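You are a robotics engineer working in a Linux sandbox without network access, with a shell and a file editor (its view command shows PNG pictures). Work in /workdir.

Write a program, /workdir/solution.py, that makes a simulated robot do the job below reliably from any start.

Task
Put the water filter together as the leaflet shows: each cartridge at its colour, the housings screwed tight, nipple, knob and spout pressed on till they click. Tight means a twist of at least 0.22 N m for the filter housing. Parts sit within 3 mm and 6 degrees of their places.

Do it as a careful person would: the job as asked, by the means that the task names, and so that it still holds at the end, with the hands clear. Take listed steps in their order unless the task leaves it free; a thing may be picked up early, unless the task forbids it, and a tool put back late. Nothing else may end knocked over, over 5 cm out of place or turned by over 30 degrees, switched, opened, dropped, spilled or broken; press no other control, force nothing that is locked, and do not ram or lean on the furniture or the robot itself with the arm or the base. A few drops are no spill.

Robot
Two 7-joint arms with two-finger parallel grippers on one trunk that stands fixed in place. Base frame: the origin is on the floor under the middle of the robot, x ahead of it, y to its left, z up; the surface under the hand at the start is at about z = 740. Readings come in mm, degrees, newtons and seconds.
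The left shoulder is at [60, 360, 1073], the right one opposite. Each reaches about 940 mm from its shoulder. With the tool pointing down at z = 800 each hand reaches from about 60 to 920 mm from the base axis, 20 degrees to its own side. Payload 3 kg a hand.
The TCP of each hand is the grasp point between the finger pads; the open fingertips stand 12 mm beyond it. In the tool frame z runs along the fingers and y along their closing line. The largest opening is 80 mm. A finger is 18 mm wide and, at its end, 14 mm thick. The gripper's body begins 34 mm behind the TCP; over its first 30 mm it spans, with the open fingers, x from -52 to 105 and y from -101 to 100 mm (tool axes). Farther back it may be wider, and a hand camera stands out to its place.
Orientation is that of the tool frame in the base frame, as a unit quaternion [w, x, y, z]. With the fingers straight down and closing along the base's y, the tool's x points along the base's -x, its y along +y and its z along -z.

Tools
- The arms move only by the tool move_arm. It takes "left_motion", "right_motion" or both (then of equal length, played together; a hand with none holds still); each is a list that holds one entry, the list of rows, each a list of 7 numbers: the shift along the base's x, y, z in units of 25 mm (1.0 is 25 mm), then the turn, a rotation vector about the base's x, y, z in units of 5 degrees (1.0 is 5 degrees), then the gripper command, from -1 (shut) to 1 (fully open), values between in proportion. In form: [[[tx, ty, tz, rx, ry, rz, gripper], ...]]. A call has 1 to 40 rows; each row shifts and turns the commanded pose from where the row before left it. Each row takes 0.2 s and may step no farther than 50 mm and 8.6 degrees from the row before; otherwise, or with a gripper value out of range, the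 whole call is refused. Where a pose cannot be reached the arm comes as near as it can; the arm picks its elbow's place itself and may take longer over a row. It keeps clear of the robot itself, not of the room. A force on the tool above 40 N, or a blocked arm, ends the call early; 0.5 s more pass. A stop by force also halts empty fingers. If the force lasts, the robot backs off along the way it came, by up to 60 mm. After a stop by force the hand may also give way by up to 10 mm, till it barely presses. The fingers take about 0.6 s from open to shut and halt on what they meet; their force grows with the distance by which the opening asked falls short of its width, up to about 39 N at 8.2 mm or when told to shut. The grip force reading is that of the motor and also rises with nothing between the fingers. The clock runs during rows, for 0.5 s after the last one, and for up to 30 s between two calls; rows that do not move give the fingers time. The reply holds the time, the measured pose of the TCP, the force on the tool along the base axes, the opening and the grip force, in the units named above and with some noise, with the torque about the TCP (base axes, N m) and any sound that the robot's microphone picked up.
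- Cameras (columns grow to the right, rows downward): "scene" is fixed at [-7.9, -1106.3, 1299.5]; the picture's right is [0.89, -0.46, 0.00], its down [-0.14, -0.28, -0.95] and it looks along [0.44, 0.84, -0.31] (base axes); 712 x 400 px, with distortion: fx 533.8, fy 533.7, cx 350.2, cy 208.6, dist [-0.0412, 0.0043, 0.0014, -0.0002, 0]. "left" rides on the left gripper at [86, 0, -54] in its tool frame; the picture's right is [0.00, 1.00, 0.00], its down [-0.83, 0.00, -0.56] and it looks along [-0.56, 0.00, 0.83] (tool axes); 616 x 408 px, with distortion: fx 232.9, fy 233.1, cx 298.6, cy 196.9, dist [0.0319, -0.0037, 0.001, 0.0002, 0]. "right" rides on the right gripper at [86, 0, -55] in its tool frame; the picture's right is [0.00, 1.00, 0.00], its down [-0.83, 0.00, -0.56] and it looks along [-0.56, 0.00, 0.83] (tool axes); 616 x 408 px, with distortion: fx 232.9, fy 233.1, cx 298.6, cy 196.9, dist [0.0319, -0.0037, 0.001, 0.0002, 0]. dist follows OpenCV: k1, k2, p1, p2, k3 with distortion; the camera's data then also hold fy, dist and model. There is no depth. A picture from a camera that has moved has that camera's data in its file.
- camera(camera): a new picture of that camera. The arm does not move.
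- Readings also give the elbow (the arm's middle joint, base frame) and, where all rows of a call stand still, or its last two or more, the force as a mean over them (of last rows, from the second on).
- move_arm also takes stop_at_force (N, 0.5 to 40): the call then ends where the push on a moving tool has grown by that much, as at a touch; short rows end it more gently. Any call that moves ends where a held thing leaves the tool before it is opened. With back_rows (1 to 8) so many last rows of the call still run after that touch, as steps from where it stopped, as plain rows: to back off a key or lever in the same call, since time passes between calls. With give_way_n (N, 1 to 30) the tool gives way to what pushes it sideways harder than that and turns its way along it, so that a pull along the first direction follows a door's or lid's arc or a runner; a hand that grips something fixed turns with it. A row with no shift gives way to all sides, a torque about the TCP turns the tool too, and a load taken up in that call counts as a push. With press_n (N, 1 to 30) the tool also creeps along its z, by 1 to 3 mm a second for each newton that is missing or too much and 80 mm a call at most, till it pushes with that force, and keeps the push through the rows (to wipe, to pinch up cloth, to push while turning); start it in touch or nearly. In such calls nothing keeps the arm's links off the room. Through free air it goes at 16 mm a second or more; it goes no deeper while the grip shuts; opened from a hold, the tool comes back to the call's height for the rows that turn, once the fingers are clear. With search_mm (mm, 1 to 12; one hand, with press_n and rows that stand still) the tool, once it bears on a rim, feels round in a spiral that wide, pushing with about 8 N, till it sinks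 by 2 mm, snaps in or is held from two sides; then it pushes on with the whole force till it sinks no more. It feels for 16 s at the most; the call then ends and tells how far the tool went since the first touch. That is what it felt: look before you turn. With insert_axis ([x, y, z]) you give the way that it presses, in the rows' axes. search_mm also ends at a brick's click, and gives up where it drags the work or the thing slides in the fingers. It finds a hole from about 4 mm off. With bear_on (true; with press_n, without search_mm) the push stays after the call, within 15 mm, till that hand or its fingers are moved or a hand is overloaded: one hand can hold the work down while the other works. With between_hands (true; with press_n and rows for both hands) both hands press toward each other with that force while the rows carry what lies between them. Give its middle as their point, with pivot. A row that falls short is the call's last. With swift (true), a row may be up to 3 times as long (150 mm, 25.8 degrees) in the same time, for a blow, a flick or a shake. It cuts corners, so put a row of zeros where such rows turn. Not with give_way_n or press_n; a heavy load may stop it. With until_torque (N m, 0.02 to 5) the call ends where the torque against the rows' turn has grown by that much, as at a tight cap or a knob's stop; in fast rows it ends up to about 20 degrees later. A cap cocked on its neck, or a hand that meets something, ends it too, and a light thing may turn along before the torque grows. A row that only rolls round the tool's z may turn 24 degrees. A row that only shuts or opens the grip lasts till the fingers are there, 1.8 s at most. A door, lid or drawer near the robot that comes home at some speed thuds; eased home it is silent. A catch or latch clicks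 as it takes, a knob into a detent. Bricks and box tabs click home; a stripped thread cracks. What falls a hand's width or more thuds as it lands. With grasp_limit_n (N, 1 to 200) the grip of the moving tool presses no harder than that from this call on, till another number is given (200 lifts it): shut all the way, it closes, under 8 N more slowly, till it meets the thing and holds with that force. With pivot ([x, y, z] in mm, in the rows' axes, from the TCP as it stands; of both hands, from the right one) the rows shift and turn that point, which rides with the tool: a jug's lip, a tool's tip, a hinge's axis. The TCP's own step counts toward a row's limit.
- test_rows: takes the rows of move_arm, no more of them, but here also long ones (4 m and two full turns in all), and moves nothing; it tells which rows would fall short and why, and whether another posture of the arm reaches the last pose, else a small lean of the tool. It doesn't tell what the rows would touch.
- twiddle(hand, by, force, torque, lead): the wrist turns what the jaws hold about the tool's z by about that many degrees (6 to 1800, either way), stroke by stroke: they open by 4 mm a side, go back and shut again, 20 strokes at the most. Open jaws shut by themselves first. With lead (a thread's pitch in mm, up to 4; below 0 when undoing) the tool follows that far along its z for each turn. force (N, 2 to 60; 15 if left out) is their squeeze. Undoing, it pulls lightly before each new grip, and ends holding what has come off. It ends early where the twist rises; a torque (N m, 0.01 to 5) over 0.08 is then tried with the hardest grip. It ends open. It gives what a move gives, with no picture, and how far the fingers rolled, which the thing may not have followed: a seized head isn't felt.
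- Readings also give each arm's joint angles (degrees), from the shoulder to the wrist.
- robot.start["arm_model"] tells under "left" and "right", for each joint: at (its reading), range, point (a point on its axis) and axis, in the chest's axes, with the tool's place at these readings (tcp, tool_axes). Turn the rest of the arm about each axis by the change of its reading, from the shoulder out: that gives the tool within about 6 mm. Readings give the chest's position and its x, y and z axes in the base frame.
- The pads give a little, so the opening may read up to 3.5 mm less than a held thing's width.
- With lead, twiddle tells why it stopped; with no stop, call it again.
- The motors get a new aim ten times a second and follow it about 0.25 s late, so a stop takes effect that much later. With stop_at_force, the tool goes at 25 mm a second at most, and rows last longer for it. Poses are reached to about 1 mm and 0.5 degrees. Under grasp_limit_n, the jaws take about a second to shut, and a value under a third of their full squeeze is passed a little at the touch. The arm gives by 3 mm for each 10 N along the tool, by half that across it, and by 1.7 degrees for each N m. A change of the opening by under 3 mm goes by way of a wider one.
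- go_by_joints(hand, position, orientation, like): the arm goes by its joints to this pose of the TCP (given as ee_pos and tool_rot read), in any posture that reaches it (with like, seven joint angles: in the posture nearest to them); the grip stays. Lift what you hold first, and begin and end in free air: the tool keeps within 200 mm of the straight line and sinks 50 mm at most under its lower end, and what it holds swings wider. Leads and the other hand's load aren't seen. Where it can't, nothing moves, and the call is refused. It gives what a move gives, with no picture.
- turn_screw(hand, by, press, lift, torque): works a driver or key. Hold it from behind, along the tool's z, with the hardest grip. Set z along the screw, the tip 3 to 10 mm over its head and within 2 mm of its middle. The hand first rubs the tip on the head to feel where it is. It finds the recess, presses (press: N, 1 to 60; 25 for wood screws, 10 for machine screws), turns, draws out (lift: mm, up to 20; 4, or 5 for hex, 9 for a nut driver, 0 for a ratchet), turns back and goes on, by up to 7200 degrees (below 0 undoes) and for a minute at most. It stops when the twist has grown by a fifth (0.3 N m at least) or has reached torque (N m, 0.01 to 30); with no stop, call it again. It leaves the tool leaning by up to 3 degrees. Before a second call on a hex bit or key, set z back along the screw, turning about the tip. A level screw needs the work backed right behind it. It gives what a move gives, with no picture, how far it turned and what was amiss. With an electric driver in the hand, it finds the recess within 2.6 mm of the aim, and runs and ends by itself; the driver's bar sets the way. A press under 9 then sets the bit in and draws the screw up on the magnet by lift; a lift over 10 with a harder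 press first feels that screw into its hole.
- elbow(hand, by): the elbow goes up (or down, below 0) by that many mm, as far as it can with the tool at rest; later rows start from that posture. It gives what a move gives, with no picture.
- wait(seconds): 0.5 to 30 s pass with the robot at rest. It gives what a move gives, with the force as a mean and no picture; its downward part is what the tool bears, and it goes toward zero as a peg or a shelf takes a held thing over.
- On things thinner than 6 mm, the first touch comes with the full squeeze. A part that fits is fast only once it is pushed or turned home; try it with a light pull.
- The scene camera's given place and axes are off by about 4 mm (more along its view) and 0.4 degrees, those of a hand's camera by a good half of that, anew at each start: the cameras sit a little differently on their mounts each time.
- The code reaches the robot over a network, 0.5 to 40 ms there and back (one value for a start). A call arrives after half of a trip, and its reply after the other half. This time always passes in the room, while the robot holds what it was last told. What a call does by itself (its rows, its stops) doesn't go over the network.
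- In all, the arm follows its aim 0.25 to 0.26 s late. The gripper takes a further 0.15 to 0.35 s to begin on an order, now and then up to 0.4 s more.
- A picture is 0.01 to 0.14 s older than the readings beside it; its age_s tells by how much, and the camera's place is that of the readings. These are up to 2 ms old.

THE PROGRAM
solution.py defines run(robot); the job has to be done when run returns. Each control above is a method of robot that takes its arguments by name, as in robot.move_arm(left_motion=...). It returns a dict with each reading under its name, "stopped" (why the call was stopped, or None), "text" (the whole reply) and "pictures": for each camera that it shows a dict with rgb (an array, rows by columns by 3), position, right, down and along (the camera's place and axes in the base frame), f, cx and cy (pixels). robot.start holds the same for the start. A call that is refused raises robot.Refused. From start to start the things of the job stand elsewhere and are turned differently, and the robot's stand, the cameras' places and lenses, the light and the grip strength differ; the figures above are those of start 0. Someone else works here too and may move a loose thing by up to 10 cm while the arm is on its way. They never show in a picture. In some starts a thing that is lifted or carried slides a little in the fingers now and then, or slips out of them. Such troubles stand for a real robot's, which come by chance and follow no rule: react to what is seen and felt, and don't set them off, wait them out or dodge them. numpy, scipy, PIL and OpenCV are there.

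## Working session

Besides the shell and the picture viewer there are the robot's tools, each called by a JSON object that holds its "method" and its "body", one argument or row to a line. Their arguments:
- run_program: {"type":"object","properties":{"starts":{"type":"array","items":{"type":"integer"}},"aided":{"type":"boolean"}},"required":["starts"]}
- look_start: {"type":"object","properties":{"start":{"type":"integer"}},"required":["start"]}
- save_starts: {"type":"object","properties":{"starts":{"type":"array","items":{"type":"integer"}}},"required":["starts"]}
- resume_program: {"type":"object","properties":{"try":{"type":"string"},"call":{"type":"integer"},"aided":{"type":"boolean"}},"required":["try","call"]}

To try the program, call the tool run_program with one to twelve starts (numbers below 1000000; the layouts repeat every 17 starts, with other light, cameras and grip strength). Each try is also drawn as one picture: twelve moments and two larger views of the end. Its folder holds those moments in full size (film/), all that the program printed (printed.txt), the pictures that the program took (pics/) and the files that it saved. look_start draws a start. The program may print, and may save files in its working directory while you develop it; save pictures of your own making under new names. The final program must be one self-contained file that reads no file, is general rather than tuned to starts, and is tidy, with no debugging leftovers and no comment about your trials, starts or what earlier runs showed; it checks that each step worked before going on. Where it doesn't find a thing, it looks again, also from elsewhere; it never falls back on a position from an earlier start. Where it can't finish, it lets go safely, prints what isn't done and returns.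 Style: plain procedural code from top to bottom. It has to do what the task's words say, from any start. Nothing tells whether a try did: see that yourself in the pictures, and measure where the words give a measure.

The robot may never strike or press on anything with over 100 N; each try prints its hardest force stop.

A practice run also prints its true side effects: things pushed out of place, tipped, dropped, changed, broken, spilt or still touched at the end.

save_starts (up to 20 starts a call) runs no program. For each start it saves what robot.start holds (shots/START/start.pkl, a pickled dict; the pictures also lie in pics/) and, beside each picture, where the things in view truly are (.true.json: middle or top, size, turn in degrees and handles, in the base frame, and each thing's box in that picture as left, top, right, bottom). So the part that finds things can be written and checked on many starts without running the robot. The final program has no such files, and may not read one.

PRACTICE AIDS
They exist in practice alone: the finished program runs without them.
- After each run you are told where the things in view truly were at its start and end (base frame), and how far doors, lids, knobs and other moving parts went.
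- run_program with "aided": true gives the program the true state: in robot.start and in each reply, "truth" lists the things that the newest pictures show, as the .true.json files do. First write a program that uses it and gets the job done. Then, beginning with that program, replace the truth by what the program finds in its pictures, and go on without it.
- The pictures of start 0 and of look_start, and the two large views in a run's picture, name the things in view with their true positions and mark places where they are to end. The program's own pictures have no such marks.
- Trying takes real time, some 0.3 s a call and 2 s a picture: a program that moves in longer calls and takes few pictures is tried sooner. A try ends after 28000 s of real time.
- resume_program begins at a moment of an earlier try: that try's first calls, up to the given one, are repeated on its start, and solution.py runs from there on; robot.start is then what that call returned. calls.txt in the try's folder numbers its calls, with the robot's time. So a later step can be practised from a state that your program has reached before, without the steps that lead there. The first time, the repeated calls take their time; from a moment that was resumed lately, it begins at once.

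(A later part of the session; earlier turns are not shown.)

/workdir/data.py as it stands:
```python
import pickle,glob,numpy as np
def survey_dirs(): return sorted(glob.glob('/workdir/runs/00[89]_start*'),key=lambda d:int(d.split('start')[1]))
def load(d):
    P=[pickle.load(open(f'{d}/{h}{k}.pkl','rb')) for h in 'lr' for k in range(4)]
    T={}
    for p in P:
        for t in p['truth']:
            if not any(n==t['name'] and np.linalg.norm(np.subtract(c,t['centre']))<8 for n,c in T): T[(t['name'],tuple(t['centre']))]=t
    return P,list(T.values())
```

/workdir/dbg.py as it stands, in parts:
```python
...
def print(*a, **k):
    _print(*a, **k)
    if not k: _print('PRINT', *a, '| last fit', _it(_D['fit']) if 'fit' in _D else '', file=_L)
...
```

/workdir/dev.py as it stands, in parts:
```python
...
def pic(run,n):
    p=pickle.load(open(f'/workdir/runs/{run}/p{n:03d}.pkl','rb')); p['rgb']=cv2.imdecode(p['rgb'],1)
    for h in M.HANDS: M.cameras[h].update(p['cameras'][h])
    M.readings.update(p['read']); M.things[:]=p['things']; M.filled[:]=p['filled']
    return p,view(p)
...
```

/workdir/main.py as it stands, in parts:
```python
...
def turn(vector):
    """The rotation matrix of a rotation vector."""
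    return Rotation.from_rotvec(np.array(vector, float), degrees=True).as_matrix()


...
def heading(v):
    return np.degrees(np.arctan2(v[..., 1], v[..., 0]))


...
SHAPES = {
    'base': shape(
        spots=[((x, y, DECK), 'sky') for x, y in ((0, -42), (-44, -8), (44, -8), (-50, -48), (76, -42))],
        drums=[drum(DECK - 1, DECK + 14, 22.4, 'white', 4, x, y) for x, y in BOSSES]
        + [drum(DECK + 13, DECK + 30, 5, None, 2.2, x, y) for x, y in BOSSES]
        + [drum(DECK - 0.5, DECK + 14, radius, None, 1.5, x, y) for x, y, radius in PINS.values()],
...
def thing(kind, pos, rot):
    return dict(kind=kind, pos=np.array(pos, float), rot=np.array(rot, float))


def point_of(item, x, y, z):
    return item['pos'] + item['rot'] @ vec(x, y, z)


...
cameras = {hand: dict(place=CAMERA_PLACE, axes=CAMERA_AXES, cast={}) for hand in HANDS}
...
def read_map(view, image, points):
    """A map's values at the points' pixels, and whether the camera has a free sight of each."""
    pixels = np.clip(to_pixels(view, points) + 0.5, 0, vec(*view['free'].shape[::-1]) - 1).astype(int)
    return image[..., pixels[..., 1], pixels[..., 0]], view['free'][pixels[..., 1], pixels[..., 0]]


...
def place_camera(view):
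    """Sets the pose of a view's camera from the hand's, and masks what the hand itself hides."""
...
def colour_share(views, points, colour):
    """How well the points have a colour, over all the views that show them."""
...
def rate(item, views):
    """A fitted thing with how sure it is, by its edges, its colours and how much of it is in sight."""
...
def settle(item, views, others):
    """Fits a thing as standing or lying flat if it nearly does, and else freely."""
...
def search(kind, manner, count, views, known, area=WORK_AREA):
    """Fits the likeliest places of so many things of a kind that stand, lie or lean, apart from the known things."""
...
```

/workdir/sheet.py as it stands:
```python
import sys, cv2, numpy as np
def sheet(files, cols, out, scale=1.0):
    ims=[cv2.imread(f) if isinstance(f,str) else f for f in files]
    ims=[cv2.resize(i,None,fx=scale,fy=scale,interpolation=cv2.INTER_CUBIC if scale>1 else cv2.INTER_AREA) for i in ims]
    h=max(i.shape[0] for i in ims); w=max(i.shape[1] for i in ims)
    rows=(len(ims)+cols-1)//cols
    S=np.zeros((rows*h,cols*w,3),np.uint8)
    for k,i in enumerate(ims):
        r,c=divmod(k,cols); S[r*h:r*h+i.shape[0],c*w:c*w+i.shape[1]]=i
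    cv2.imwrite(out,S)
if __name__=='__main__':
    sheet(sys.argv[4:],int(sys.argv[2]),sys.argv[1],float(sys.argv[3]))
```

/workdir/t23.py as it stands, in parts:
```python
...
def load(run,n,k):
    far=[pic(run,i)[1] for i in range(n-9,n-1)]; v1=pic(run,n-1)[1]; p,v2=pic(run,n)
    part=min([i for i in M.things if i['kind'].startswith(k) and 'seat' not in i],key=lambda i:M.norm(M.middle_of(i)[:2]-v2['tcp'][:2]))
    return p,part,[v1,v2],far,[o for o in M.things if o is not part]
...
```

```bash
cd /workdir && export OMP_NUM_THREADS=1 && cat vw.py | head -30; python3 vw.py 022_start67 20,29 618,564,756 70; ls v | head -50
```

```text
from dev import *
run=sys.argv[1]; ns=list(map(int,sys.argv[2].split(','))); c=np.array(list(map(float,sys.argv[3].split(',')))); r=float(sys.argv[4]); ov=len(sys.argv)>5
ims=[]
for n in ns:
    p,v=pic(run,n); u=M.to_pixels(v,c); h=r*v['f']/((c-v['eye'])@v['axes'][:,2]); s=150/h
    im=draw(v,M.things,3)[::-1,::-1] if ov else cv2.resize(np.clip(v['image'],0,255).astype(np.uint8)[...,::-1],None,fx=3,fy=3,interpolation=cv2.INTER_CUBIC)
    A=np.array([[-s/3,0,150+s*u[0]],[0,-s/3,150+s*u[1]]]); ims.append(cv2.warpAffine(np.ascontiguousarray(im),A,(300,300)))
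rows=[np.hstack(ims[i:i+4]+[np.zeros((300,300,3),np.uint8)]*(4-len(ims[i:i+4]))*(len(ims)>4)) for i in range(0,len(ims),4)]
cv2.imwrite('v/x.png',np.vstack(rows))
print([(t['name'],t['centre'],t['tilt'],t['yaw']) for t in p['truth'] or [] if M.norm(t['centre']-c)<25])
[('sealing ring', [617.0, 564.0, 758.0], 0, -91.0)]
a.png
a.txt
b.png
b.txt
best_017_start36_288.pkl
best_017_start36_299.pkl
best_017_start36_313.pkl
best_017_start36_326.pkl
best_017_start38_101.pkl
best_017_start38_122.pkl
best_017_start38_134.pkl
best_017_start38_145.pkl
best_017_start41_166.pkl
best_017_start41_177.pkl
best_017_start41_188.pkl
best_017_start41_199.pkl
best_017_start41_210.pkl
best_017_start43_106.pkl
best_017_start43_117.pkl
best_017_start43_128.pkl
best_017_start43_149.pkl
best_017_start46_119.pkl
best_017_start46_130.pkl
c.png
d1.png
d10.png
d11.png
d12.png
d13.png
d14.png
d15.png
d16.png
d2.png
d3.png
d4.png
d5.png
d6.png
d7.png
d8.png
d9.png
f.png
hand.png
inhand.pkl
known1.pkl
known10.pkl
known11.pkl
known12.pkl
known13.pkl
known14.pkl
known15.pkl
```

View /workdir/v/x.png

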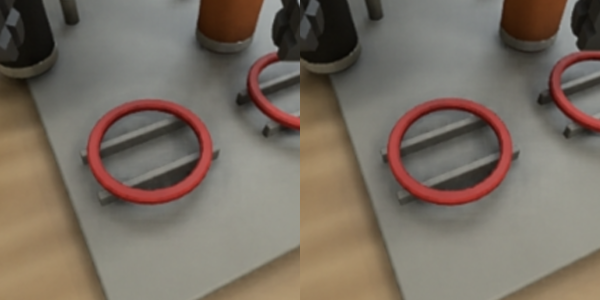

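```bash
cd /workdir && export OMP_NUM_THREADS=1 && cat dev.py; cat > t30.py <<'E'
from dev import *
import pickle,glob
for f in ['runs/022_start67/state44.pkl','runs/022_start67/state66.pkl','runs/022_start67/state88.pkl']:
    s=pickle.load(open(f,'rb'))
    for t in s['things']:
        if t['kind'] in('board','racks','socket','ring'): print(t['kind'],t['pos'].round(1),round(M.heading(t['rot'][:,0]),1),round(t.get('match',0),2))
    print()
E
python3 t30.py; cat src/c_search.py
```

```text
import glob,pickle,time,types,sys,numpy as np,cv2
from data import *
from sheet import sheet
def source(): return ''.join(open(f).read() for f in sorted(glob.glob('/workdir/src/[a-z]_*.py')))
import os
with open(f'/workdir/main{os.getpid()}.tmp','w') as _o: _o.write(source())
os.replace(f'/workdir/main{os.getpid()}.tmp','/workdir/main.py')
import main as M
np.set_printoptions(precision=2,suppress=True,linewidth=170)
def view(p):
    h=p['hand']; v=M.make_view(h,p,p['read'][h+'_ee_pos'],p['read'][h+'_opening']); v['truth']=p.get('truth'); return v
def reset():
    for h in M.HANDS: M.cameras[h].update(place=M.CAMERA_PLACE,axes=M.CAMERA_AXES,cast={})
KIND={'filter base':'base','sealing ring':'ring','filter housing':'housing','hose nipple':'nipple','flow knob':'knob','swivel spout':'spout','parts board':'board'}
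def from_truth(t):
    k=KIND.get(t['name'],t['name']); R=M.turn((0,0,t['yaw'])); c=np.array(t['centre'],float)
    if k=='spout': c+=R@[0,28,0]
    c[2]=t['foot_top_z'][0]
    return M.thing(k,c,R)
def draw(v,items,s=1,others=None):
    im=cv2.resize(np.clip(v['image'],0,255).astype(np.uint8)[...,::-1],None,fx=s,fy=s,interpolation=cv2.INTER_CUBIC)
    fr=cv2.resize(v['free'].astype(np.uint8),im.shape[1::-1]); im[fr==0]=im[fr==0]*.75
    for it in items:
        X=M.visible_outline(v,it,items if others is None else others)[0]
        for u in M.to_pixels(v,X): cv2.circle(im,tuple(np.round(((u+.5)*s-.5)*16).astype(int).tolist()),10 if s<2 else 18,(0,255,0),-1,cv2.LINE_AA,4)
    return im[::-1,::-1].copy()
M.shoulders.update(left=M.vec(60,360,1073),right=M.vec(60,-360,1073))
def pic(run,n):
    p=pickle.load(open(f'/workdir/runs/{run}/p{n:03d}.pkl','rb')); p['rgb']=cv2.imdecode(p['rgb'],1)
    for h in M.HANDS: M.cameras[h].update(p['cameras'][h])
    M.readings.update(p['read']); M.things[:]=p['things']; M.filled[:]=p['filled']
    return p,view(p)
def zoom(v,it,s=2,m=14,others=None):
    im=draw(v,[it],s,M.things if others is None else others)[::-1,::-1]
    U=M.to_pixels(v,M.visible_outline(v,it,[])[0]); lo=np.maximum(U.min(0)-m,0).astype(int)*s; hi=(U.max(0)+m).astype(int)*s
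    return im[lo[1]:hi[1],lo[0]:hi[0]][::-1,::-1].copy()
def strip(ims,out='v/x.png'):
    h=max(i.shape[0] for i in ims); cv2.imwrite(out,np.hstack([cv2.copyMakeBorder(i,0,h-i.shape[0],0,4,0) for i in ims]))
board [ 709.4 -165.2  740. ] -89.8 0.65
socket [ 708.4 -164.9  740. ] -89.9 0.56
ring [617.6 564.2 755.9] -0.5 0.85
ring [616.  475.4 757.2] 0.7 0.85
board [338.1 666.3 740. ] 179.6 0.53
racks [338.2 666.4 740. ] 179.6 0.04
ring [599.6  50.1 772.2] -171.0 0

ring [600.4  50.4 772.7] -171.0 0
board [ 709.4 -164.7  740.1] -89.9 0.71
socket [ 708.5 -164.9  740. ] -90.0 0.66
board [333.3 664.3 740. ] -179.9 0.51
racks [333.3 664.2 740. ] -179.9 0.03
ring [617.4 563.4 756.7] 5.0 0.84
ring [616.  475.1 757.2] -3.0 0.84

ring [600.3  50.2 772.6] -171.1 0
board [ 709.3 -165.6  739.9] -89.9 0.65
socket [ 708.8 -165.1  739.9] -90.0 0.6
board [701.7 474.8 739.4] -90.8 0.74
racks [701.1 474.1 739.4] -90.9 0.61
ring [616.  475.9 756.2] -1.5 0.82
ring [617.4 564.2 756.1] 2.2 0.83

# ---------------------------------------------------------------- finding things

FLAT = ('base', 'board', 'leaflet')
FIXTURES = ('racks', 'socket')
RESTING = (15, 15, 0.3, 0.05, 0.05, 8)
FREE = (15, 15, 6, 12, 12, 15)
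WORK_AREA = (vec(250, -850), vec(1150, 850))
YAWS = {'base': range(0, 360, 4), 'board': range(-180, 0, 4), 'leaflet': range(-130, -50, 3), 'spout': range(0, 360, 12)}
TILTS = {'ring': (15, 90), 'knob': (22.5, 90), 'nipple': (15, 180), 'housing': (11.25, 180), 'stem': (7.5, 135),
         **dict.fromkeys(CARTRIDGES, (10, 90))}


def orientations(kind, manner):
    """The ways in which a thing may stand, lie or lean, in groups that differ only by a turn about the vertical."""
    if kind in YAWS:
        return [turn(np.outer(YAWS[kind], UP))]
    step, most = TILTS[kind]
    groups = []
    for tilt in np.arange(0, most + 1, step):
        if manner == ('leaning' if tilt % 90 else 'lying' if tilt else 'standing'):
            yaws = np.linspace(0, 360, 1 + int(359 * np.sin(np.radians(tilt)) / step), endpoint=False)
            groups.append(turn(np.outer(yaws[yaws < (180 if tilt == most == 90 else 360)], UP)) @ turn((0, tilt, 0)))
    return groups


def level_at(points, items):
    """The height of the flat surface under each point: the table, a board, a rack or the base."""
    level = np.full(points.shape[:-1], TABLE)
    for item in items:
        for middle, _, half, is_round, _ in SHAPES[item['kind']]['solids'] if item['kind'] != 'leaflet' else ():
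            inside = (abs((points - item['pos']) @ item['rot'] - middle) < half)[..., :2].all(-1) & (not is_round)
            level = np.maximum(level, inside * (TABLE + middle[2] + half[2]))
    return level


def resting_places(kind, known, area):
    """Points in an area at each level on which a thing may rest, and on top of the tall parts."""
    step = {'board': 8, 'leaflet': 9, 'base': 5, 'housing': 5, 'ring': 3, 'nipple': 3}.get(kind, 4)
    levels = (0,) if kind in FLAT else (0, BOARD, DECK) + (2 * BOARD, DECK + 14) * (kind == 'ring')
    ground = lattice(*(np.arange(low, high, step) for low, high in zip(*area)), [0])
    points = [ground + (TABLE + level) * UP for level in levels]
    for other in known if kind not in FLAT else ():
        top = point_of(other, 0, 0, height_of(other['kind']))
        if other['kind'] in CARTRIDGES + ['housing'] and tilt_of(other) < 10:
            points.append(ground[norm((ground - top)[:, :2]) < 25 + height_of(kind) / 2] + top * UP)
    points = np.vstack(points)
    for leaflet in (other for other in known if other['kind'] == 'leaflet'):
        behind = (points - leaflet['pos']) @ leaflet['rot'] + vec(0, 96, 0)
        points = points[(behind[:, 1] < 0) | (abs(behind[:, 0]) > 210 + behind[:, 1] / 4)]
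    return points


def candidates(kind, rots, views, known, area):
    """The best places in an area for a thing in some orientations, by colours and edges, with their scores."""
    spots = SHAPES[kind]['spots']
    rise = rots[0, 2] @ spots[0][0] - (0 if kind in FLAT else underside(kind, rots[0]))
    anchors = resting_places(kind, known, area) + rise * UP
    share = colour_share(views, anchors, spots[0][1])
    seeds = np.flatnonzero(share > 0.45)
    seeds = seeds[gap(anchors[seeds], [other for other in known if other['kind'] not in FIXTURES], 2) > 1]
    found = [(np.zeros((1, 3)), rots[:1], np.zeros(1))]
    for batch in np.array_split(seeds, 1 + len(seeds) * len(rots) // 150000):
        which, way = np.repeat(batch, len(rots)), np.tile(np.arange(len(rots)), len(batch))
        total = share[which]
        for count, (spot, colour) in enumerate(spots[1:], 2):
            total = total + colour_share(views, anchors[which] + (rots @ (spot - spots[0][0]))[way], colour)
            keep = total > (0.35 if len(rots) == 1 else 0.55) * count - 0.1
            which, way, total = which[keep], way[keep], total[keep]
        if len(which):
            pos = anchors[which] - (rots @ spots[0][0])[way]
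            score = edge_share(views, kind, pos, rots, way) * np.sqrt(total / len(spots))
            keep = np.argsort(-score)[:2000]
            found.append((pos[keep], rots[way[keep]], score[keep]))
    return tuple(np.concatenate(column) for column in zip(*found))


def add_goosenecks(views, pos, rots, score):
    """Makes places for the whole spout from the best places for its stem."""
    best = np.argsort(-score)[:800]
    rots = (rots[best, None] @ orientations('spout', 'standing')[0]).reshape(-1, 3, 3)
    pos = np.repeat(pos[best], len(rots) // len(best), 0)
    return pos, rots, edge_share(views, 'spout', pos, rots, np.arange(len(rots)))


def capped(housing, views):
    """How well the housing's upper end is closed in blue, in the views that face that end."""
    middle = point_of(housing, 0, 0, 115)
    return colour_share([view for view in views if unit(view['eye'] - middle) @ housing['rot'][:, 2] > 0.55], middle, 'blue')


def rate(item, views):
    """A fitted thing with how sure it is, by its edges, its colours and how much of it is in sight."""
    colours = [colour_share(views, point_of(item, *spot), colour) for spot, colour in SHAPES[item['kind']]['spots']]
    sure = item['match'] * item['seen'] / (item['seen'] + 0.25) * min(1, np.mean(colours) / 0.6)
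    if item['kind'] == 'housing' and tilt_of(item) > 20:
        sure *= 1 - np.clip(capped(reversed_part(item), views) - capped(item, views), 0, 0.25)
    return dict(item, sure=sure)


def settle(item, views, others):
    """Fits a thing as standing or lying flat if it nearly does, and else freely."""
    kind = item['kind']
    if kind in FLAT:
        return fit(item, views, others + [seated(seat, item) for seat in filled if kind == 'base'], RESTING, (8, 6, 4, 4, 2.5, 2))
    if is_fallen_spout(item):
        return fit_gleam(item, views, others)
    item = fit(item, views, others, FREE, (7, 5, 4, 2.5, 2))
    axis, level = item['rot'][:, 2], level_at(middle_of(item), others)
    lean = min((swing(axis, direction) for direction in (UP, -UP, unit(axis * vec(1, 1, 0) + 1e-6))), key=norm)
    slight = 9 if kind in ('knob', 'ring') else 4 if abs(axis[2]) > 0.7 else 2.5
    if kind == 'spout' or norm(lean) > 4 * slight:
        return item
    flat = dict(item)
    displace(flat, np.r_[0, 0, 0, lean], middle_of(flat), np.eye(3))
    height = flat['pos'][2] + underside(kind, flat['rot']) - level
    flat['pos'] = flat['pos'] - UP * height * (abs(height) < (12 if kind in CARTRIDGES and abs(axis[2]) > 0.7 else 4.5))
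    flat = fit(flat, views, others, RESTING, (4, 2.5, 2))
    return flat if norm(lean) < slight or flat['match'] > item['match'] - 0.02 else item


def is_borne(item, others):
    """Whether a thing touches the table or other things so that they could hold it up."""
    skin = skin_of(item)
    props = [other for other in others if other['kind'] != 'leaflet']
    feet = skin[np.minimum(gap(skin, props, 6), skin[:, 2] - TABLE) < 5]
    touches = np.vstack([feet, skin[gap(skin, others, 6) < 5]]) - middle_of(item)
    return item['kind'] in FLAT or (len(feet) > 0 and (touches @ circle(1, 0, 12).T).max(0).min() > -10)


def is_clear_of(item, others):
    """Whether a thing could be where it seems to be, without sinking into the table or into other things."""
    if item['kind'] in FLAT:
        return gap(item['pos'] + UP, others, 60) > 50
    yielding = FIXTURES + tuple(CARTRIDGES) * (item['kind'] == 'housing')
    room = gap(skin_of(item), [other for other in others if other['kind'] not in yielding], 0).min()
    if item['kind'] not in ('ring', 'housing'):
        core = [point_of(item, 0, 0, share * height_of(item['kind'])) for share in (0.3, 0.5, 0.8)]
        room = min(room, gap(np.array(core), others, 0).min())
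    twins = [other for other in others if other['kind'] == item['kind'] and norm(middle_of(other) - middle_of(item)) < 15]
    lowest = item['pos'][2] + (0 if item['kind'] == 'spout' else underside(item['kind'], item['rot']))
    return room > -5 and not twins and lowest > TABLE - 5


def swivelled(spout, angles):
    return [dict(spout, rot=spout['rot'] @ turn(angle * UP)) for angle in angles]


def polish(item, views, others):
    """The best of a fit and of new fits from close by, since a fit may stick to the wrong edges."""
    ways = [item] + [reversed_part(item)] * (item['kind'] == 'housing')
    starts = [dict(way, pos=way['pos'] + shift) for way in ways for shift in np.vstack([np.eye(3), -np.eye(3)]) * 4.5]
    starts += swivelled(item, range(-24, 25, 6)) if item['kind'] == 'spout' else []
    return max([item] + [rate(settle(start, views, others), views) for start in starts], key=lambda fitted: fitted['sure'])


def search(kind, manner, count, views, known, area=WORK_AREA):
    """Fits the likeliest places of so many things of a kind that stand, lie or lean, apart from the known things."""
    if kind == 'spout' and manner != 'standing':
        rough = [add_goosenecks(views, *candidates('stem', rots, views, known, area)) for rots in orientations('stem', manner)]
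    else:
        rough = [candidates(kind, rots, views, known, area) for rots in orientations(kind, manner)]
    pos, rot, score = (np.concatenate(column) for column in zip(*rough))
    tips = pos + rot @ SHAPES[kind]['low'] if kind in YAWS else pos + rot[:, :, 2] * height_of(kind)
    fitted = []
    for _ in range(4 + 3 * count + 5 * (manner == 'leaning')):
        best = score.argmax()
        if score[best] < 0.12:
            break
        fitted.append(rate(settle(thing(kind, pos[best], rot[best]), views, known), views))
        score[(norm(pos - pos[best]) < 7.5) & (norm(tips - tips[best]) < 7.5)] = 0
        score[norm(pos + tips - pos[best] - tips[best]) < 70] *= 0.75
    chosen = []
    for item in sorted(fitted, key=lambda item: -item['sure']):
        if item['sure'] > 0.3 and len(chosen) <= count and all(norm(middle_of(item) - middle_of(other)) > 15 for other in chosen):
            chosen.append(item if kind in FLAT or (item['sure'] > 0.7 and kind != 'housing') else polish(item, views, known))
    return chosen + fitted
```

```bash
cd /workdir && export OMP_NUM_THREADS=1 && cat src/b_vision.py; cat t22.py
```

```text
# ---------------------------------------------------------------- pictures

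# Colours as limits on a pixel's measures, which are logarithms: of red / green, of blue / green,
# of red / blue, of the brightness over its median and over its surroundings, of the contrast close by,
# and of a narrow streak's brightness over its sides.
SOFTNESS = dict(red=0.1, blue=0.1, warm=0.12, light=0.3, peak=0.12, contrast=0.1, streak=0.45)
COLOURS = {
    'red': dict(red=(0.3, 9), blue=(-0.27, 9)),
    'orange': dict(red=(0.32, 9), blue=(-9, -0.28)),
    'yellow': dict(red=(0.0, 0.35), blue=(-9, -0.42)),
    'blue': dict(warm=(-9, -0.24)),
    'sky': dict(warm=(-0.42, -0.04), light=(-0.3, 9)),
    'white': dict(warm=(-0.12, 0.28), light=(-0.1, 9)),
    'bright': dict(warm=(-0.12, 0.22), light=(0.08, 9), peak=(0.08, 9)),
    'black': dict(warm=(-0.25, 0.3), light=(-9, -0.36)),
    'grey': dict(warm=(-0.15, 0.23), light=(-0.5, 0.36)),
    'shiny': dict(warm=(-0.2, 0.55), contrast=(0.14, 9)),
    'glinting': dict(warm=(-0.2, 0.55), contrast=(0.14, 9), streak=(0.1, 9)),
    'gleaming': dict(warm=(-0.2, 0.55), streak=(0.275, 9)),
}
cameras = {hand: dict(place=CAMERA_PLACE, axes=CAMERA_AXES, cast={}) for hand in HANDS}


def to_pixels(view, points):
    local = (points - view['eye']) @ view['axes']
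    return view['f'] * local[..., :2] / np.maximum(local[..., 2:], 1.0) + view['centre']


def read_map(view, image, points):
    """A map's values at the points' pixels, and whether the camera has a free sight of each."""
    pixels = np.clip(to_pixels(view, points) + 0.5, 0, vec(*view['free'].shape[::-1]) - 1).astype(int)
    return image[..., pixels[..., 1], pixels[..., 0]], view['free'][pixels[..., 1], pixels[..., 0]]


def sample(image, pixels):
    return cv2.remap(image, pixels.astype(np.float32), None, cv2.INTER_CUBIC, borderMode=cv2.BORDER_REPLICATE)


def place_camera(view):
    """Sets the pose of a view's camera from the hand's, and masks what the hand itself hides."""
    view['eye'] = view['tcp'] + view['tool'] @ cameras[view['hand']]['place']
    view['axes'] = view['tool'] @ cameras[view['hand']]['axes']
    free = view['frame'].copy()
    boxes = [box for part in FINGER for box in both_fingers(lattice(*zip(*part)), view['opening'])]
    for box in boxes + [lattice(*zip(*PALM))]:
        pixels = to_pixels(view, view['tcp'] + box @ view['tool'].T)
        cv2.fillConvexPoly(free, cv2.convexHull(pixels.astype(np.int32)), 0)
    view['free'] = cv2.erode(free, np.ones((7, 7), np.uint8), borderValue=0) > 0


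def make_view(hand, picture, tcp, opening):
    """Straightens a picture and works out its edges, by direction, and its colour measures."""
    f, centre = picture['f'], vec(picture['cx'], picture['cy'])
    lens = np.array([[f, 0, centre[0]], [0, picture.get('fy', f), centre[1]], [0, 0, 1]])
    ideal = np.array([[f, 0, centre[0]], [0, f, centre[1]], [0, 0, 1]])
    rgb = np.asarray(picture['rgb'], np.float32)
    size = rgb.shape[1::-1]
    source = cv2.initUndistortRectifyMap(lens, vec(*picture.get('dist', [0] * 5)), None, ideal, size, cv2.CV_32FC2)[0]
    image = cv2.GaussianBlur(np.maximum(sample(rgb, source), 0), (0, 0), 0.6)
    image *= float(np.clip(130 / (1 + np.median(image[:size[1] * 5 // 8])), 0.8, 1.6))
    slope_x, slope_y = (cv2.Sobel(image, cv2.CV_32F, k, 1 - k, scale=0.125) for k in (1, 0))
    slopes = np.array([norm(slope_x * float(np.cos(a)) + slope_y * float(np.sin(a))) for a in np.arange(8) * np.pi / 8])
    power = np.maximum(slopes - 1.5 * np.roll(slopes, 4, 0), 0) ** 2
    edges = (255 * power / (power + 36)).astype(np.uint8)
    red, green, blue = np.log(image + 8).transpose(2, 0, 1)
    light = np.log(image.mean(2) + 8)
    streaks = cv2.morphologyEx(light, cv2.MORPH_TOPHAT, cv2.getStructuringElement(cv2.MORPH_ELLIPSE, (15, 15)))
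    measures = dict(red=red - green, blue=blue - green, warm=red - blue, light=light - np.median(light[:size[1] * 5 // 8]),
                    peak=light - cv2.blur(light, (71, 71)),
                    contrast=cv2.morphologyEx(light, cv2.MORPH_GRADIENT, np.ones((11, 11), np.uint8)),
                    streak=cv2.GaussianBlur(np.minimum(streaks, 0.5), (0, 0), 1.2))
    axes = np.array([picture['right'], picture['down'], picture['along']], float).T
    view = dict(hand=hand, tcp=np.array(tcp, float), tool=axes @ CAMERA_AXES.T, opening=opening,
                f=f, centre=centre, image=image, measures=measures, colours={},
                frame=((source >= 0) & (source <= vec(*size) - 1)).all(2).astype(np.uint8),
                edges=np.array([cv2.blur(cv2.dilate(e, np.ones((3, 3), np.uint8)), (3, 3)) for e in edges]))
    place_camera(view)
    return view


def colour_map(view, colour):
    """How well each pixel has a colour, from 0 to 1."""
    if colour not in view['colours']:
        shares = []
        for key, (low, high) in COLOURS[colour].items():
            measure = view['measures'][key] - cameras[view['hand']]['cast'].get(key, 0)
            shares.append(np.minimum(measure - low, high - measure) / SOFTNESS[key])
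        view['colours'][colour] = np.clip(np.min(shares, 0) + 0.5, 0, 1).astype(np.float32)
    return view['colours'][colour]


def colour_share(views, points, colour):
    """How well the points have a colour, over all the views that show them."""
    total, count = 0.0, 0.0
    for view in views:
        value, free = read_map(view, colour_map(view, colour), points)
        total, count = total + value * free, count + free
    return (total + 0.2) / (count + 0.7)


def edge_share(views, kind, pos, rots, way):
    """For many poses (pos, rots[way]), the share of the outline that lies near an edge of its own direction."""
    step = norm(SHAPES[kind]['high'] - SHAPES[kind]['low']) ** 0.5 * 1.25
    _, first, alike = np.unique(np.round(pos / 50) @ (1e6, 1e8, 1e10) + way, return_index=True, return_inverse=True)
    rot = rots[way[first]]
    total, count = np.zeros(len(pos)), np.zeros(len(pos))
    for view in views:
        points, normals, weights, _ = outline(kind, np.einsum('hi,hij->hj', view['eye'] - pos[first], rot), step)
        into_view = rot.transpose(0, 2, 1) @ view['axes']
        points, weights = points @ into_view, weights / weights.sum(1, keepdims=True)
        direction = np.round(heading(normals @ into_view) / 22.5).astype(int) % 8
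        origin = (pos - view['eye']) @ view['axes']
        near = np.flatnonzero((abs(to_pixels(view, pos) - view['centre']) < view['centre'] + 70).all(1))
        origin, like = origin[near], alike[near]
        rows, columns = view['free'].shape
        for k in range(points.shape[1]):
            x, y, z = (origin + points[like, k]).T
            u = np.clip(view['f'] * x / z + view['centre'][0] + 0.5, 0, columns - 1).astype(int)
            v = np.clip(view['f'] * y / z + view['centre'][1] + 0.5, 0, rows - 1).astype(int)
            weight = weights[like, k] * view['free'][v, u]
            total[near] += weight * view['edges'][direction[like, k], v, u] / 255
            count[near] += weight
    return total / (count + 0.5)


# ---------------------------------------------------------------- fitting a shape to pictures

def visible_outline(view, item, others):
    """The points of a thing's outline that nothing hides, with their normals, weights and colours."""
    distance = norm(view['eye'] - middle_of(item))
    step = distance / view['f'] * (10 if item['kind'] in ('board', 'leaflet') else 3)
    points, normals, weights, colours = outline(item['kind'], ((view['eye'] - item['pos']) @ item['rot'])[None], step)
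    points, normals, weights = points[0] @ item['rot'].T + item['pos'], normals[0] @ item['rot'].T, weights[0]
    whole = weights.sum()
    shown = np.flatnonzero(read_map(view, view['free'], points)[1] & (weights > 0.1))
    sight = view['eye'] - points[shown]
    walk = np.minimum(2 + np.arange(40) ** 1.55, norm(sight)[:, None])
    rays = points[shown, None] + unit(sight)[:, None] * walk[..., None]
    blockers = [item] + [other for other in others if other is not item]
    shown = shown[gap(rays, blockers, 0, glass=False).min(1) > -0.5]
    return points[shown], normals[shown], weights[shown], colours[shown], weights[shown].sum() / whole


def match_edges(view, points, normals, colours, reach):
    """For each outline point: the pixels to the edge along its normal, how clear that is, and pixels per mm."""
    flat = (normals @ view['axes'])[:, :2]
    offsets = np.arange(-reach - 2, reach + 2.1, 0.5)
    pixels = to_pixels(view, points)[:, None] + unit(flat)[:, None] * offsets[:, None]
    profile = sample(view['image'], pixels)
    slope = norm(profile[:, 4:-2] - profile[:, 2:-4])
    before, here, after = slope[:, :-2], slope[:, 1:-1], slope[:, 2:]
    sideways = unit(flat)[:, None, ::-1] * vec(0.5, -0.5)
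    across = norm(sample(view['image'], pixels + sideways) - sample(view['image'], pixels - sideways))[:, 4:-4]
    power = np.maximum(here - 1.5 * across, 0)
    clear = power ** 2 / (power ** 2 + 36) * (here >= before) * (here > after)
    merit = clear * (power + 1) ** 0.3 / (1 + (offsets[4:-4] / reach) ** 2)
    for colour in set(colours) - {''}:
        share = np.clip(sample(colour_map(view, colour), pixels[colours == colour]), 0, 1)
        merit[colours == colour] *= (0.5 + 0.5 * share[:, :-8]) * (1 - 0.6 * share[:, 8:])
    best = np.arange(len(points)), merit.argmax(1)
    bend = np.minimum(before[best] - 2 * here[best] + after[best], -1e-6)
    shift = offsets[4:-4][best[1]] + np.clip(0.25 * (before[best] - after[best]) / bend, -0.25, 0.25)
    return shift, clear[best], view['f'] / ((points - view['eye']) @ view['axes'][:, 2] * norm(flat))


def robust_step(rows, shifts, weights, spread, moved, reach):
    """A least-squares step that discounts stray edges and keeps the whole change within about its spread."""
    stiffness = 1 / np.square(spread)
    step = np.zeros(len(spread))
    for scale in (reach, reach / 2, reach / 3, reach / 4):
        trust = weights / (1 + ((shifts - rows @ step) / max(scale, 0.6)) ** 2)
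        step = np.linalg.solve(rows.T * trust @ rows + np.diag(stiffness), rows.T @ (trust * shifts) - stiffness * moved)
    return step


def motion_rows(points, normals, scale, pivot, frame):
    """The pixels that each outline point moves for a shift and a turn along a frame's axes."""
    return np.hstack([normals @ frame, np.radians(np.cross(points - pivot, normals)) @ frame]) * scale[:, None]


def displace(item, step, pivot, frame):
    change = turn(frame @ step[3:])
    item['pos'] = pivot + change @ (item['pos'] - pivot) + frame @ step[:3]
    item['rot'] = change @ item['rot']


def fit(item, views, others, spread, reaches=(6, 4, 2.5, 2), pivot=None, frame=np.eye(3)):
    """A copy of a thing, moved till its outline lies on the pictures' edges.

    The spread tells how far it may shift and turn along each axis. The copy's 'match' is the share
    of its outline that lies on an edge, and its 'seen' the number of whole outlines in sight.
    """
    others = [other for other in others if other is not item]
    item = dict(item, match=0.0, seen=0.0)
    pivot = middle_of(item) if pivot is None else pivot
    moved = np.zeros(6)
    for reach in reaches:
        centre = pivot + frame @ moved[:3]
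        found, item['seen'] = [], 0.0
        for view in views:
            points, normals, weights, colours, shown = visible_outline(view, item, others)
            if len(points) > 3:
                shift, clear, scale = match_edges(view, points, normals, colours, reach)
                found.append((motion_rows(points, normals, scale, centre, frame), shift, weights, clear))
                item['seen'] += shown
        if not found:
            return dict(item, match=0.0)
        rows, shift, weights, clear = (np.concatenate(column) for column in zip(*found))
        step = robust_step(rows, shift, weights * clear, vec(*spread), moved, reach)
        displace(item, step, centre, frame)
        moved += step
        item['match'] = float(np.sum(weights * clear / (1 + ((shift - rows @ step) / 1.2) ** 4)) / weights.sum())
    return item


def without_sight_of(view, items):
    """The view with the pixels that show some things masked."""
    free = view['free'].astype(np.uint8)
    for item in items:
        cv2.fillConvexPoly(free, cv2.convexHull(to_pixels(view, skin_of(item)).astype(np.int32)), 0)
    return dict(view, free=cv2.erode(free, np.ones((7, 7), np.uint8)) > 0)


def gleam_share(views, others, pos, rots):
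    """For many poses of the spout: how well it gleams from end to end and no farther, and just touches something."""
    core, beyond = (points @ rots.transpose(0, 2, 1) + pos[:, None] for points in (SPOUT_CORE, BEYOND_SPOUT))
    along, aside = (np.sqrt(colour_share(views, points + 2.3 * UP, 'gleaming')) for points in (core, beyond))
    room = np.minimum(gap(core, others, 30), core[..., 2] - TABLE) - np.where(SPOUT_CORE[:, 2] < 30, 11, 5.5)
    return along.mean(1) - 0.5 * along.std(1) - 0.3 * aside.mean(1) - 0.01 * abs(room.min(1))


def is_fallen_spout(item):
    return item['kind'] == 'spout' and tilt_of(item) > 20


def fit_gleam(spout, views, others):
    """Fits a fallen spout. Its rim melts into its shadow, but a bright streak runs along its top."""
    views = [without_sight_of(view, [item for item in others if item['kind'] in ('leaflet', 'housing')]) for view in views]
    rots = spout['rot'] @ turn(np.outer(range(0, 360, 30), UP))
    pos, chance = np.tile(spout['pos'], (12, 1)), np.random.RandomState(0)
    for scale in np.geomspace(2.2, 0.25, 14):
        steps = np.vstack([np.zeros((12, 7)), chance.randn(39 * 12, 7)]) * vec(2, 2, 2.5, 1.5, 1.5, 1.5, 5) * scale
        middles = np.tile(pos + 110 * rots[..., 2], (40, 1)) + steps[:, :3]
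        rots = turn(steps[:, 3:6]) @ np.tile(rots, (40, 1, 1)) @ turn(steps[:, 6:] * UP)
        pos = middles - 110 * rots[..., 2]
        score = gleam_share(views, others, pos, rots)
        best = score.reshape(40, 12).argmax(0) * 12 + np.arange(12)
        pos, rots, score = pos[best], rots[best], score[best]
    match = 1.2 * score * np.sqrt(edge_share(views, 'spout', pos, rots, np.arange(12)))
    spout = dict(spout, pos=pos[match.argmax()], rot=rots[match.argmax()], match=match.max())
    return dict(spout, seen=sum(visible_outline(view, spout, others)[4] for view in views))


def pad_outline(view):
    """Points on the edges of the dark finger pads, with their normals, weights and colours."""
    ends = view['tcp'] + np.concatenate(both_fingers(PAD_EDGES, view['opening'])) @ view['tool'].T
    points = np.linspace(ends[:, 0], ends[:, 1], 6)
    normals = unit(np.cross(ends[:, 1] - ends[:, 0], points - view['eye']))
    return points.reshape(-1, 3), normals.reshape(-1, 3), np.ones(6 * len(ends)), []


def find_fingers(view):
    """Sets a camera's place on its mount roughly by the dark pads, and its colour cast by the white fingers."""
    def on_fingers(points):
        return view['tcp'] + np.concatenate(both_fingers(points, view['opening'])) @ view['tool'].T

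    shifts = lattice(*[np.arange(-10.5, 10.6, 0.75)] * 3)
    offsets = shifts @ view['tool'].T
    score = -0.1 * norm(shifts)
    points, normals, _, _ = pad_outline(view)
    for point, direction in zip(points, heading(normals @ view['axes'])):
        score += read_map(view, view['edges'][round(direction / 22.5) % 8], point - offsets)[0] / 255
    for point in on_fingers(lattice([9], [3, 5, 7], [-4, 0, 3, 6])):
        score += read_map(view, colour_map(view, 'black'), point - offsets)[0]
    camera = cameras[view['hand']]
    camera['place'] = camera['place'] + shifts[score.argmax()]
    place_camera(view)
    white = on_fingers([(9, 11.5, 0), (9, 15, -11), (9, 18, -15), (9, 21, -19)])
    camera['cast'] = {key: float(read_map(view, view['measures'][key], white)[0].mean()) for key in ('red', 'blue', 'warm')}
    view['colours'].clear()


def calibrate(views, items):
    """Finds how the cameras sit on their mounts, from the finger pads and from things that rest flat."""
    spread = vec(*[4, 4, 4, 0.15, 0.15, 0.15] * 2, *[10, 10, 0.1, 0.01, 0.01, 5] * len(items))
    moved = np.zeros(len(spread))
    for reach in (3, 2, 2):
        found = []
        for view in views:
            place_camera(view)
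            sources = [pad_outline(view)] + [visible_outline(view, item, items)[:4] for item in items]
            for k, (points, normals, weights, colours) in enumerate(sources):
                if len(points) > 3:
                    shift, clear, scale = match_edges(view, points, normals, colours, reach)
                    rows = np.zeros((len(points), 2 + len(items), 6))
                    rows[:, HANDS.index(view['hand'])] = -motion_rows(points, normals, scale, view['eye'], view['tool'])
                    if k:
                        rows[:, 1 + k] = motion_rows(points, normals, scale, items[k - 1]['pos'], np.eye(3))
                    found.append((rows.reshape(len(points), -1), shift, weights * clear))
        step = robust_step(*(np.concatenate(column) for column in zip(*found)), spread, moved, reach)
        moved += step
        for camera, change in zip(cameras.values(), step.reshape(-1, 6)):
            camera.update(place=camera['place'] + change[:3], axes=turn(change[3:]) @ camera['axes'])
        for item, change in zip(items, step.reshape(-1, 6)[2:]):
            displace(item, change, item['pos'], np.eye(3))
    for view in views:
        place_camera(view)


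from dev import *
run=sys.argv[1]; ims=[]
for n in map(int,sys.argv[2].split(',')):
    p,v=pic(run,n); items=list(M.things)
    pl=p['plan']
    if pl and p['read'][p['hand']+'_opening']<pl['opening']-8 and pl['hand']==p['hand']: items.append(M.held_part(pl))
    ims.append(draw(v,[i for i in items if i['kind'] in M.GRIPS and 'seat' not in i] if len(sys.argv)>3 else [],1,items))
while len(ims)%2: ims.append(ims[0]*0)
cv2.imwrite('v/x.png',np.vstack([np.hstack(ims[i:i+2]) for i in range(0,len(ims),2)]))
```

```bash
cd /workdir && export OMP_NUM_THREADS=1 && python3 t22.py 022_start67 1,3,9,11
```

```text
(no output)
```

View /workdir/v/x.png

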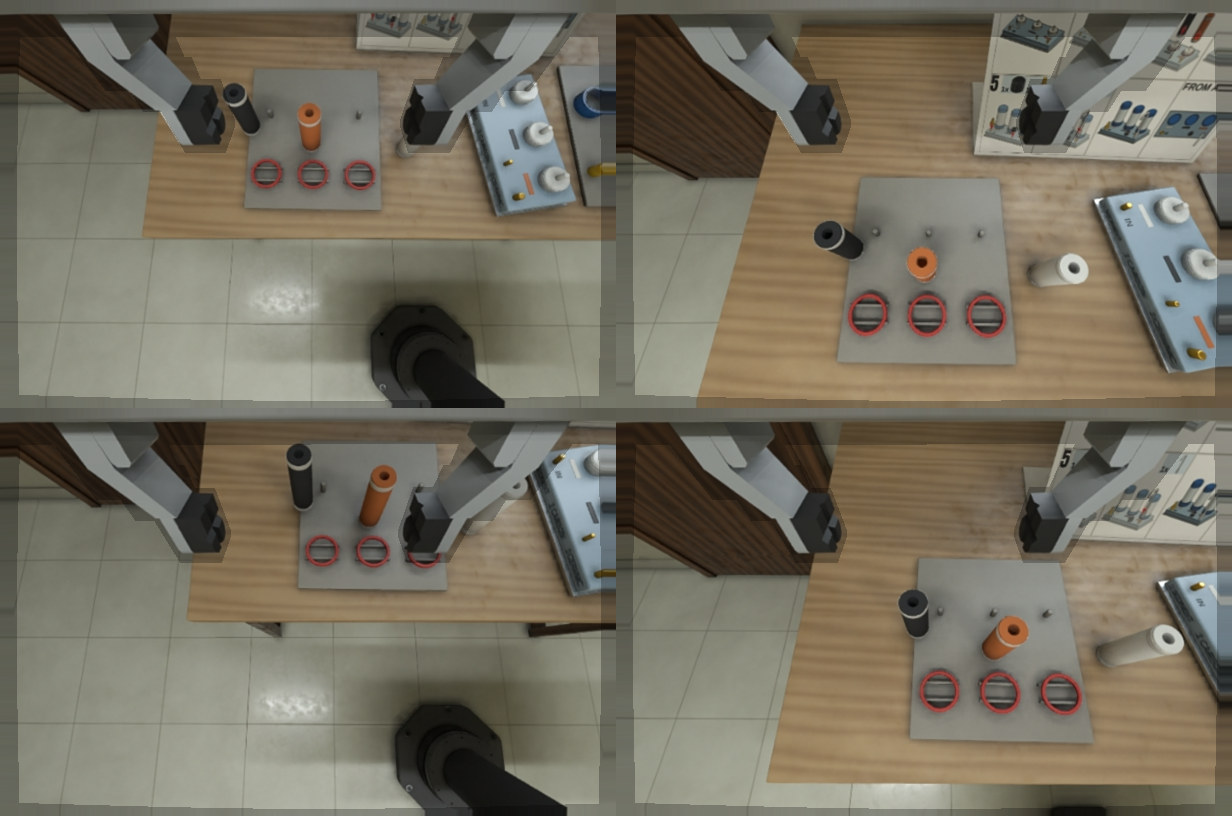

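```bash
cd /workdir && export OMP_NUM_THREADS=1 && cat > t31.py <<'E'
from dev import *
run=sys.argv[1]
for first in map(int,sys.argv[2].split(',')):
    vs=[pic(run,n)[1] for n in range(first,first+8)]
    pic(run,first+8)
    for v in vs: M.place_camera(v); v['colours'].clear()
    print(M.cameras['left']['cast'])
    known=[t for t in M.things if t['kind'] in ('base',)]
    g=M.search('board','standing',2,vs,known)
    for it in g: print(it['pos'].round(0),round(M.heading(it['rot'][:,0])),'m%.2f s%.1f sure%.2f'%(it['match'],it['seen'],it['sure']))
    t=M.thing('board',[701.7,474.8,740],M.turn((0,0,-90.8)))
    it=M.rate(M.settle(t,vs,known),vs); print('true',it['pos'].round(0),round(M.heading(it['rot'][:,0])),'m%.2f s%.1f sure%.2f'%(it['match'],it['seen'],it['sure']))
    print([round(float(M.colour_share(vs,M.point_of(t,*s),c)),2) for s,c in M.SHAPES['board']['spots']])
    for v in vs[::2]:
        print([round(float(M.read_map(v,v['measures']['warm'],M.point_of(t,*s))[0]-M.cameras[v['hand']]['cast']['warm']),2) for s,c in M.SHAPES['board']['spots']],[round(float(M.read_map(v,v['measures']['light'],M.point_of(t,*s))[0]),2) for s,c in M.SHAPES['board']['spots']])
E
python3 t31.py 022_start67 1,9,21
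```

```text
{'red': -0.029819130897521973, 'blue': -0.022945165634155273, 'warm': -0.006873965263366699}
[ 709. -165.  740.] -90 m0.66 s5.6 sure0.64
[1017.  109.  740.] -3 m0.54 s3.2 sure0.50
[1036.   88.  740.] -93 m0.53 s3.2 sure0.49
[ 709. -165.  740.] -90 m0.66 s5.6 sure0.64
[1017.  109.  740.] -3 m0.54 s3.2 sure0.50
[1036.   88.  740.] -93 m0.53 s3.2 sure0.49
[1017.  109.  740.] 177 m0.54 s3.2 sure0.50
[1018.  138.  740.] -3 m0.48 s3.5 sure0.45
[ 616. -649.  740.] -180 m0.44 s2.5 sure0.40
[1040.  168.  740.] -93 m0.50 s3.4 sure0.47
[1072.  193.  740.] 179 m0.35 s2.5 sure0.31
[1079.  190.  740.] -6 m0.37 s2.5 sure0.33
[1038.  126.  740.] -93 m0.46 s3.3 sure0.43
true [702. 475. 739.] -91 m0.70 s4.3 sure0.66
[0.04, 0.89, 0.86, 0.68, 0.89, 0.86, 0.79, 0.91, 0.93]
[1.04, 0.1, 0.06, 0.09, 0.11, 0.1, 0.04, 0.08, 0.04] [-0.49, -0.06, -0.11, -0.17, -0.1, -0.17, 0.07, -0.02, -0.07]
[1.03, 0.1, 0.07, 0.1, 0.11, 0.09, 0.08, 0.1, 0.04] [-0.06, 0.06, 0.06, -0.08, 0.06, -0.06, 0.09, 0.04, 0.12]
[1.05, 0.12, 0.11, 1.02, 0.12, 0.12, 0.05, 0.11, 0.1] [-0.8, 0.03, -0.04, -0.08, 0.0, -0.06, 0.35, 0.1, 0.04]
[0.98, 0.11, -0.04, 0.1, 0.12, 0.0, 0.09, 0.11, 0.09] [-0.82, -0.14, 0.06, -0.23, -0.17, 0.35, -0.4, -0.08, -0.13]
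{'red': -0.029819130897521973, 'blue': -0.022945165634155273, 'warm': -0.006873965263366699}
[ 709. -165.  740.] -90 m0.73 s3.5 sure0.68
[1017.  104.  740.] 177 m0.49 s1.7 sure0.42
[1019.  160.  740.] -3 m0.43 s1.8 sure0.38
[ 709. -165.  740.] -90 m0.73 s3.5 sure0.68
[1017.  104.  740.] 177 m0.49 s1.7 sure0.42
[ 709. -165.  740.] -90 m0.73 s3.5 sure0.68
[1023.  230.  740.] 177 m0.50 s1.6 sure0.36
[1017.  104.  740.] -3 m0.49 s1.7 sure0.40
[1019.  160.  740.] -3 m0.43 s1.8 sure0.38
[ 589. -165.  740.] -89 m0.34 s3.4 sure0.32
[1022.  257.  740.] 179 m0.33 s1.7 sure0.24
[ 599. -688.  740.] 180 m0.39 s2.5 sure0.36
[1019.  160.  740.] 177 m0.43 s1.8 sure0.37
true [702. 475. 739.] -91 m0.72 s3.3 sure0.67
[0.05, 0.89, 0.89, 0.89, 0.89, 0.86, 0.86, 0.89, 0.89]
[1.1, 0.07, 0.05, 0.07, 0.09, 0.09, 0.05, 0.07, 0.04] [-0.78, -0.01, -0.1, -0.26, -0.07, -0.16, -0.91, 0.01, -0.04]
[1.1, 0.1, 0.05, 0.08, 0.11, 0.08, 0.06, 0.1, 0.04] [-0.4, 0.03, 0.04, -0.05, 0.06, -0.05, 0.09, 0.01, 0.11]
[1.08, 0.11, 0.1, 0.1, 0.12, 0.11, 0.09, 0.11, 0.08] [-0.73, 0.02, -0.03, -0.14, -0.01, -0.09, 0.09, 0.07, 0.08]
[0.05, 0.11, 0.11, 0.11, 0.12, -0.04, 0.07, 0.09, 0.08] [-0.81, -0.12, -0.26, -0.23, -0.18, -0.17, -0.01, -0.06, -0.13]
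{'red': -0.029819130897521973, 'blue': -0.022945165634155273, 'warm': -0.006873965263366699}
[ 709. -165.  740.] -90 m0.72 s3.4 sure0.67
[ 689. -144.  740.] 0 m0.54 s3.5 sure0.41
[1024.  250.  740.] 177 m0.47 s1.6 sure0.38
[ 709. -165.  740.] -90 m0.72 s3.4 sure0.67
[ 709. -165.  740.] -90 m0.72 s3.4 sure0.67
[1017.  105.  740.] 177 m0.45 s1.8 sure0.38
[1024.  250.  740.] 177 m0.47 s1.6 sure0.38
[1017.  105.  740.] -3 m0.45 s1.8 sure0.35
[1020.  160.  740.] -3 m0.38 s2.1 sure0.34
[ 600. -688.  740.] -180 m0.33 s2.5 sure0.30
[ 587. -165.  740.] -90 m0.36 s3.4 sure0.33
[ 689. -144.  740.] 0 m0.54 s3.5 sure0.41
[1023.  229.  740.] -3 m0.50 s1.6 sure0.37
true [702. 475. 740.] -91 m0.69 s3.1 sure0.64
[0.05, 0.89, 0.89, 0.89, 0.89, 0.86, 0.86, 0.89, 0.89]
[1.12, 0.07, 0.05, 0.08, 0.09, 0.08, 0.01, 0.05, 0.04] [-0.79, -0.01, -0.09, -0.25, -0.07, -0.17, -0.7, 0.02, -0.05]
[1.13, 0.1, 0.05, 0.08, 0.11, 0.09, 0.06, 0.09, 0.04] [-0.37, 0.04, 0.05, -0.05, 0.06, -0.05, 0.09, 0.02, 0.1]
[1.07, 0.12, 0.1, 0.1, 0.12, 0.12, 0.09, 0.1, 0.08] [-0.76, 0.04, -0.02, -0.15, -0.01, -0.09, 0.08, 0.07, 0.08]
[0.09, 0.12, 0.1, 0.11, 0.13, 0.07, 0.07, 0.09, 0.08] [-1.14, -0.12, -0.25, -0.24, -0.18, -0.24, -0.0, -0.05, -0.13]
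```

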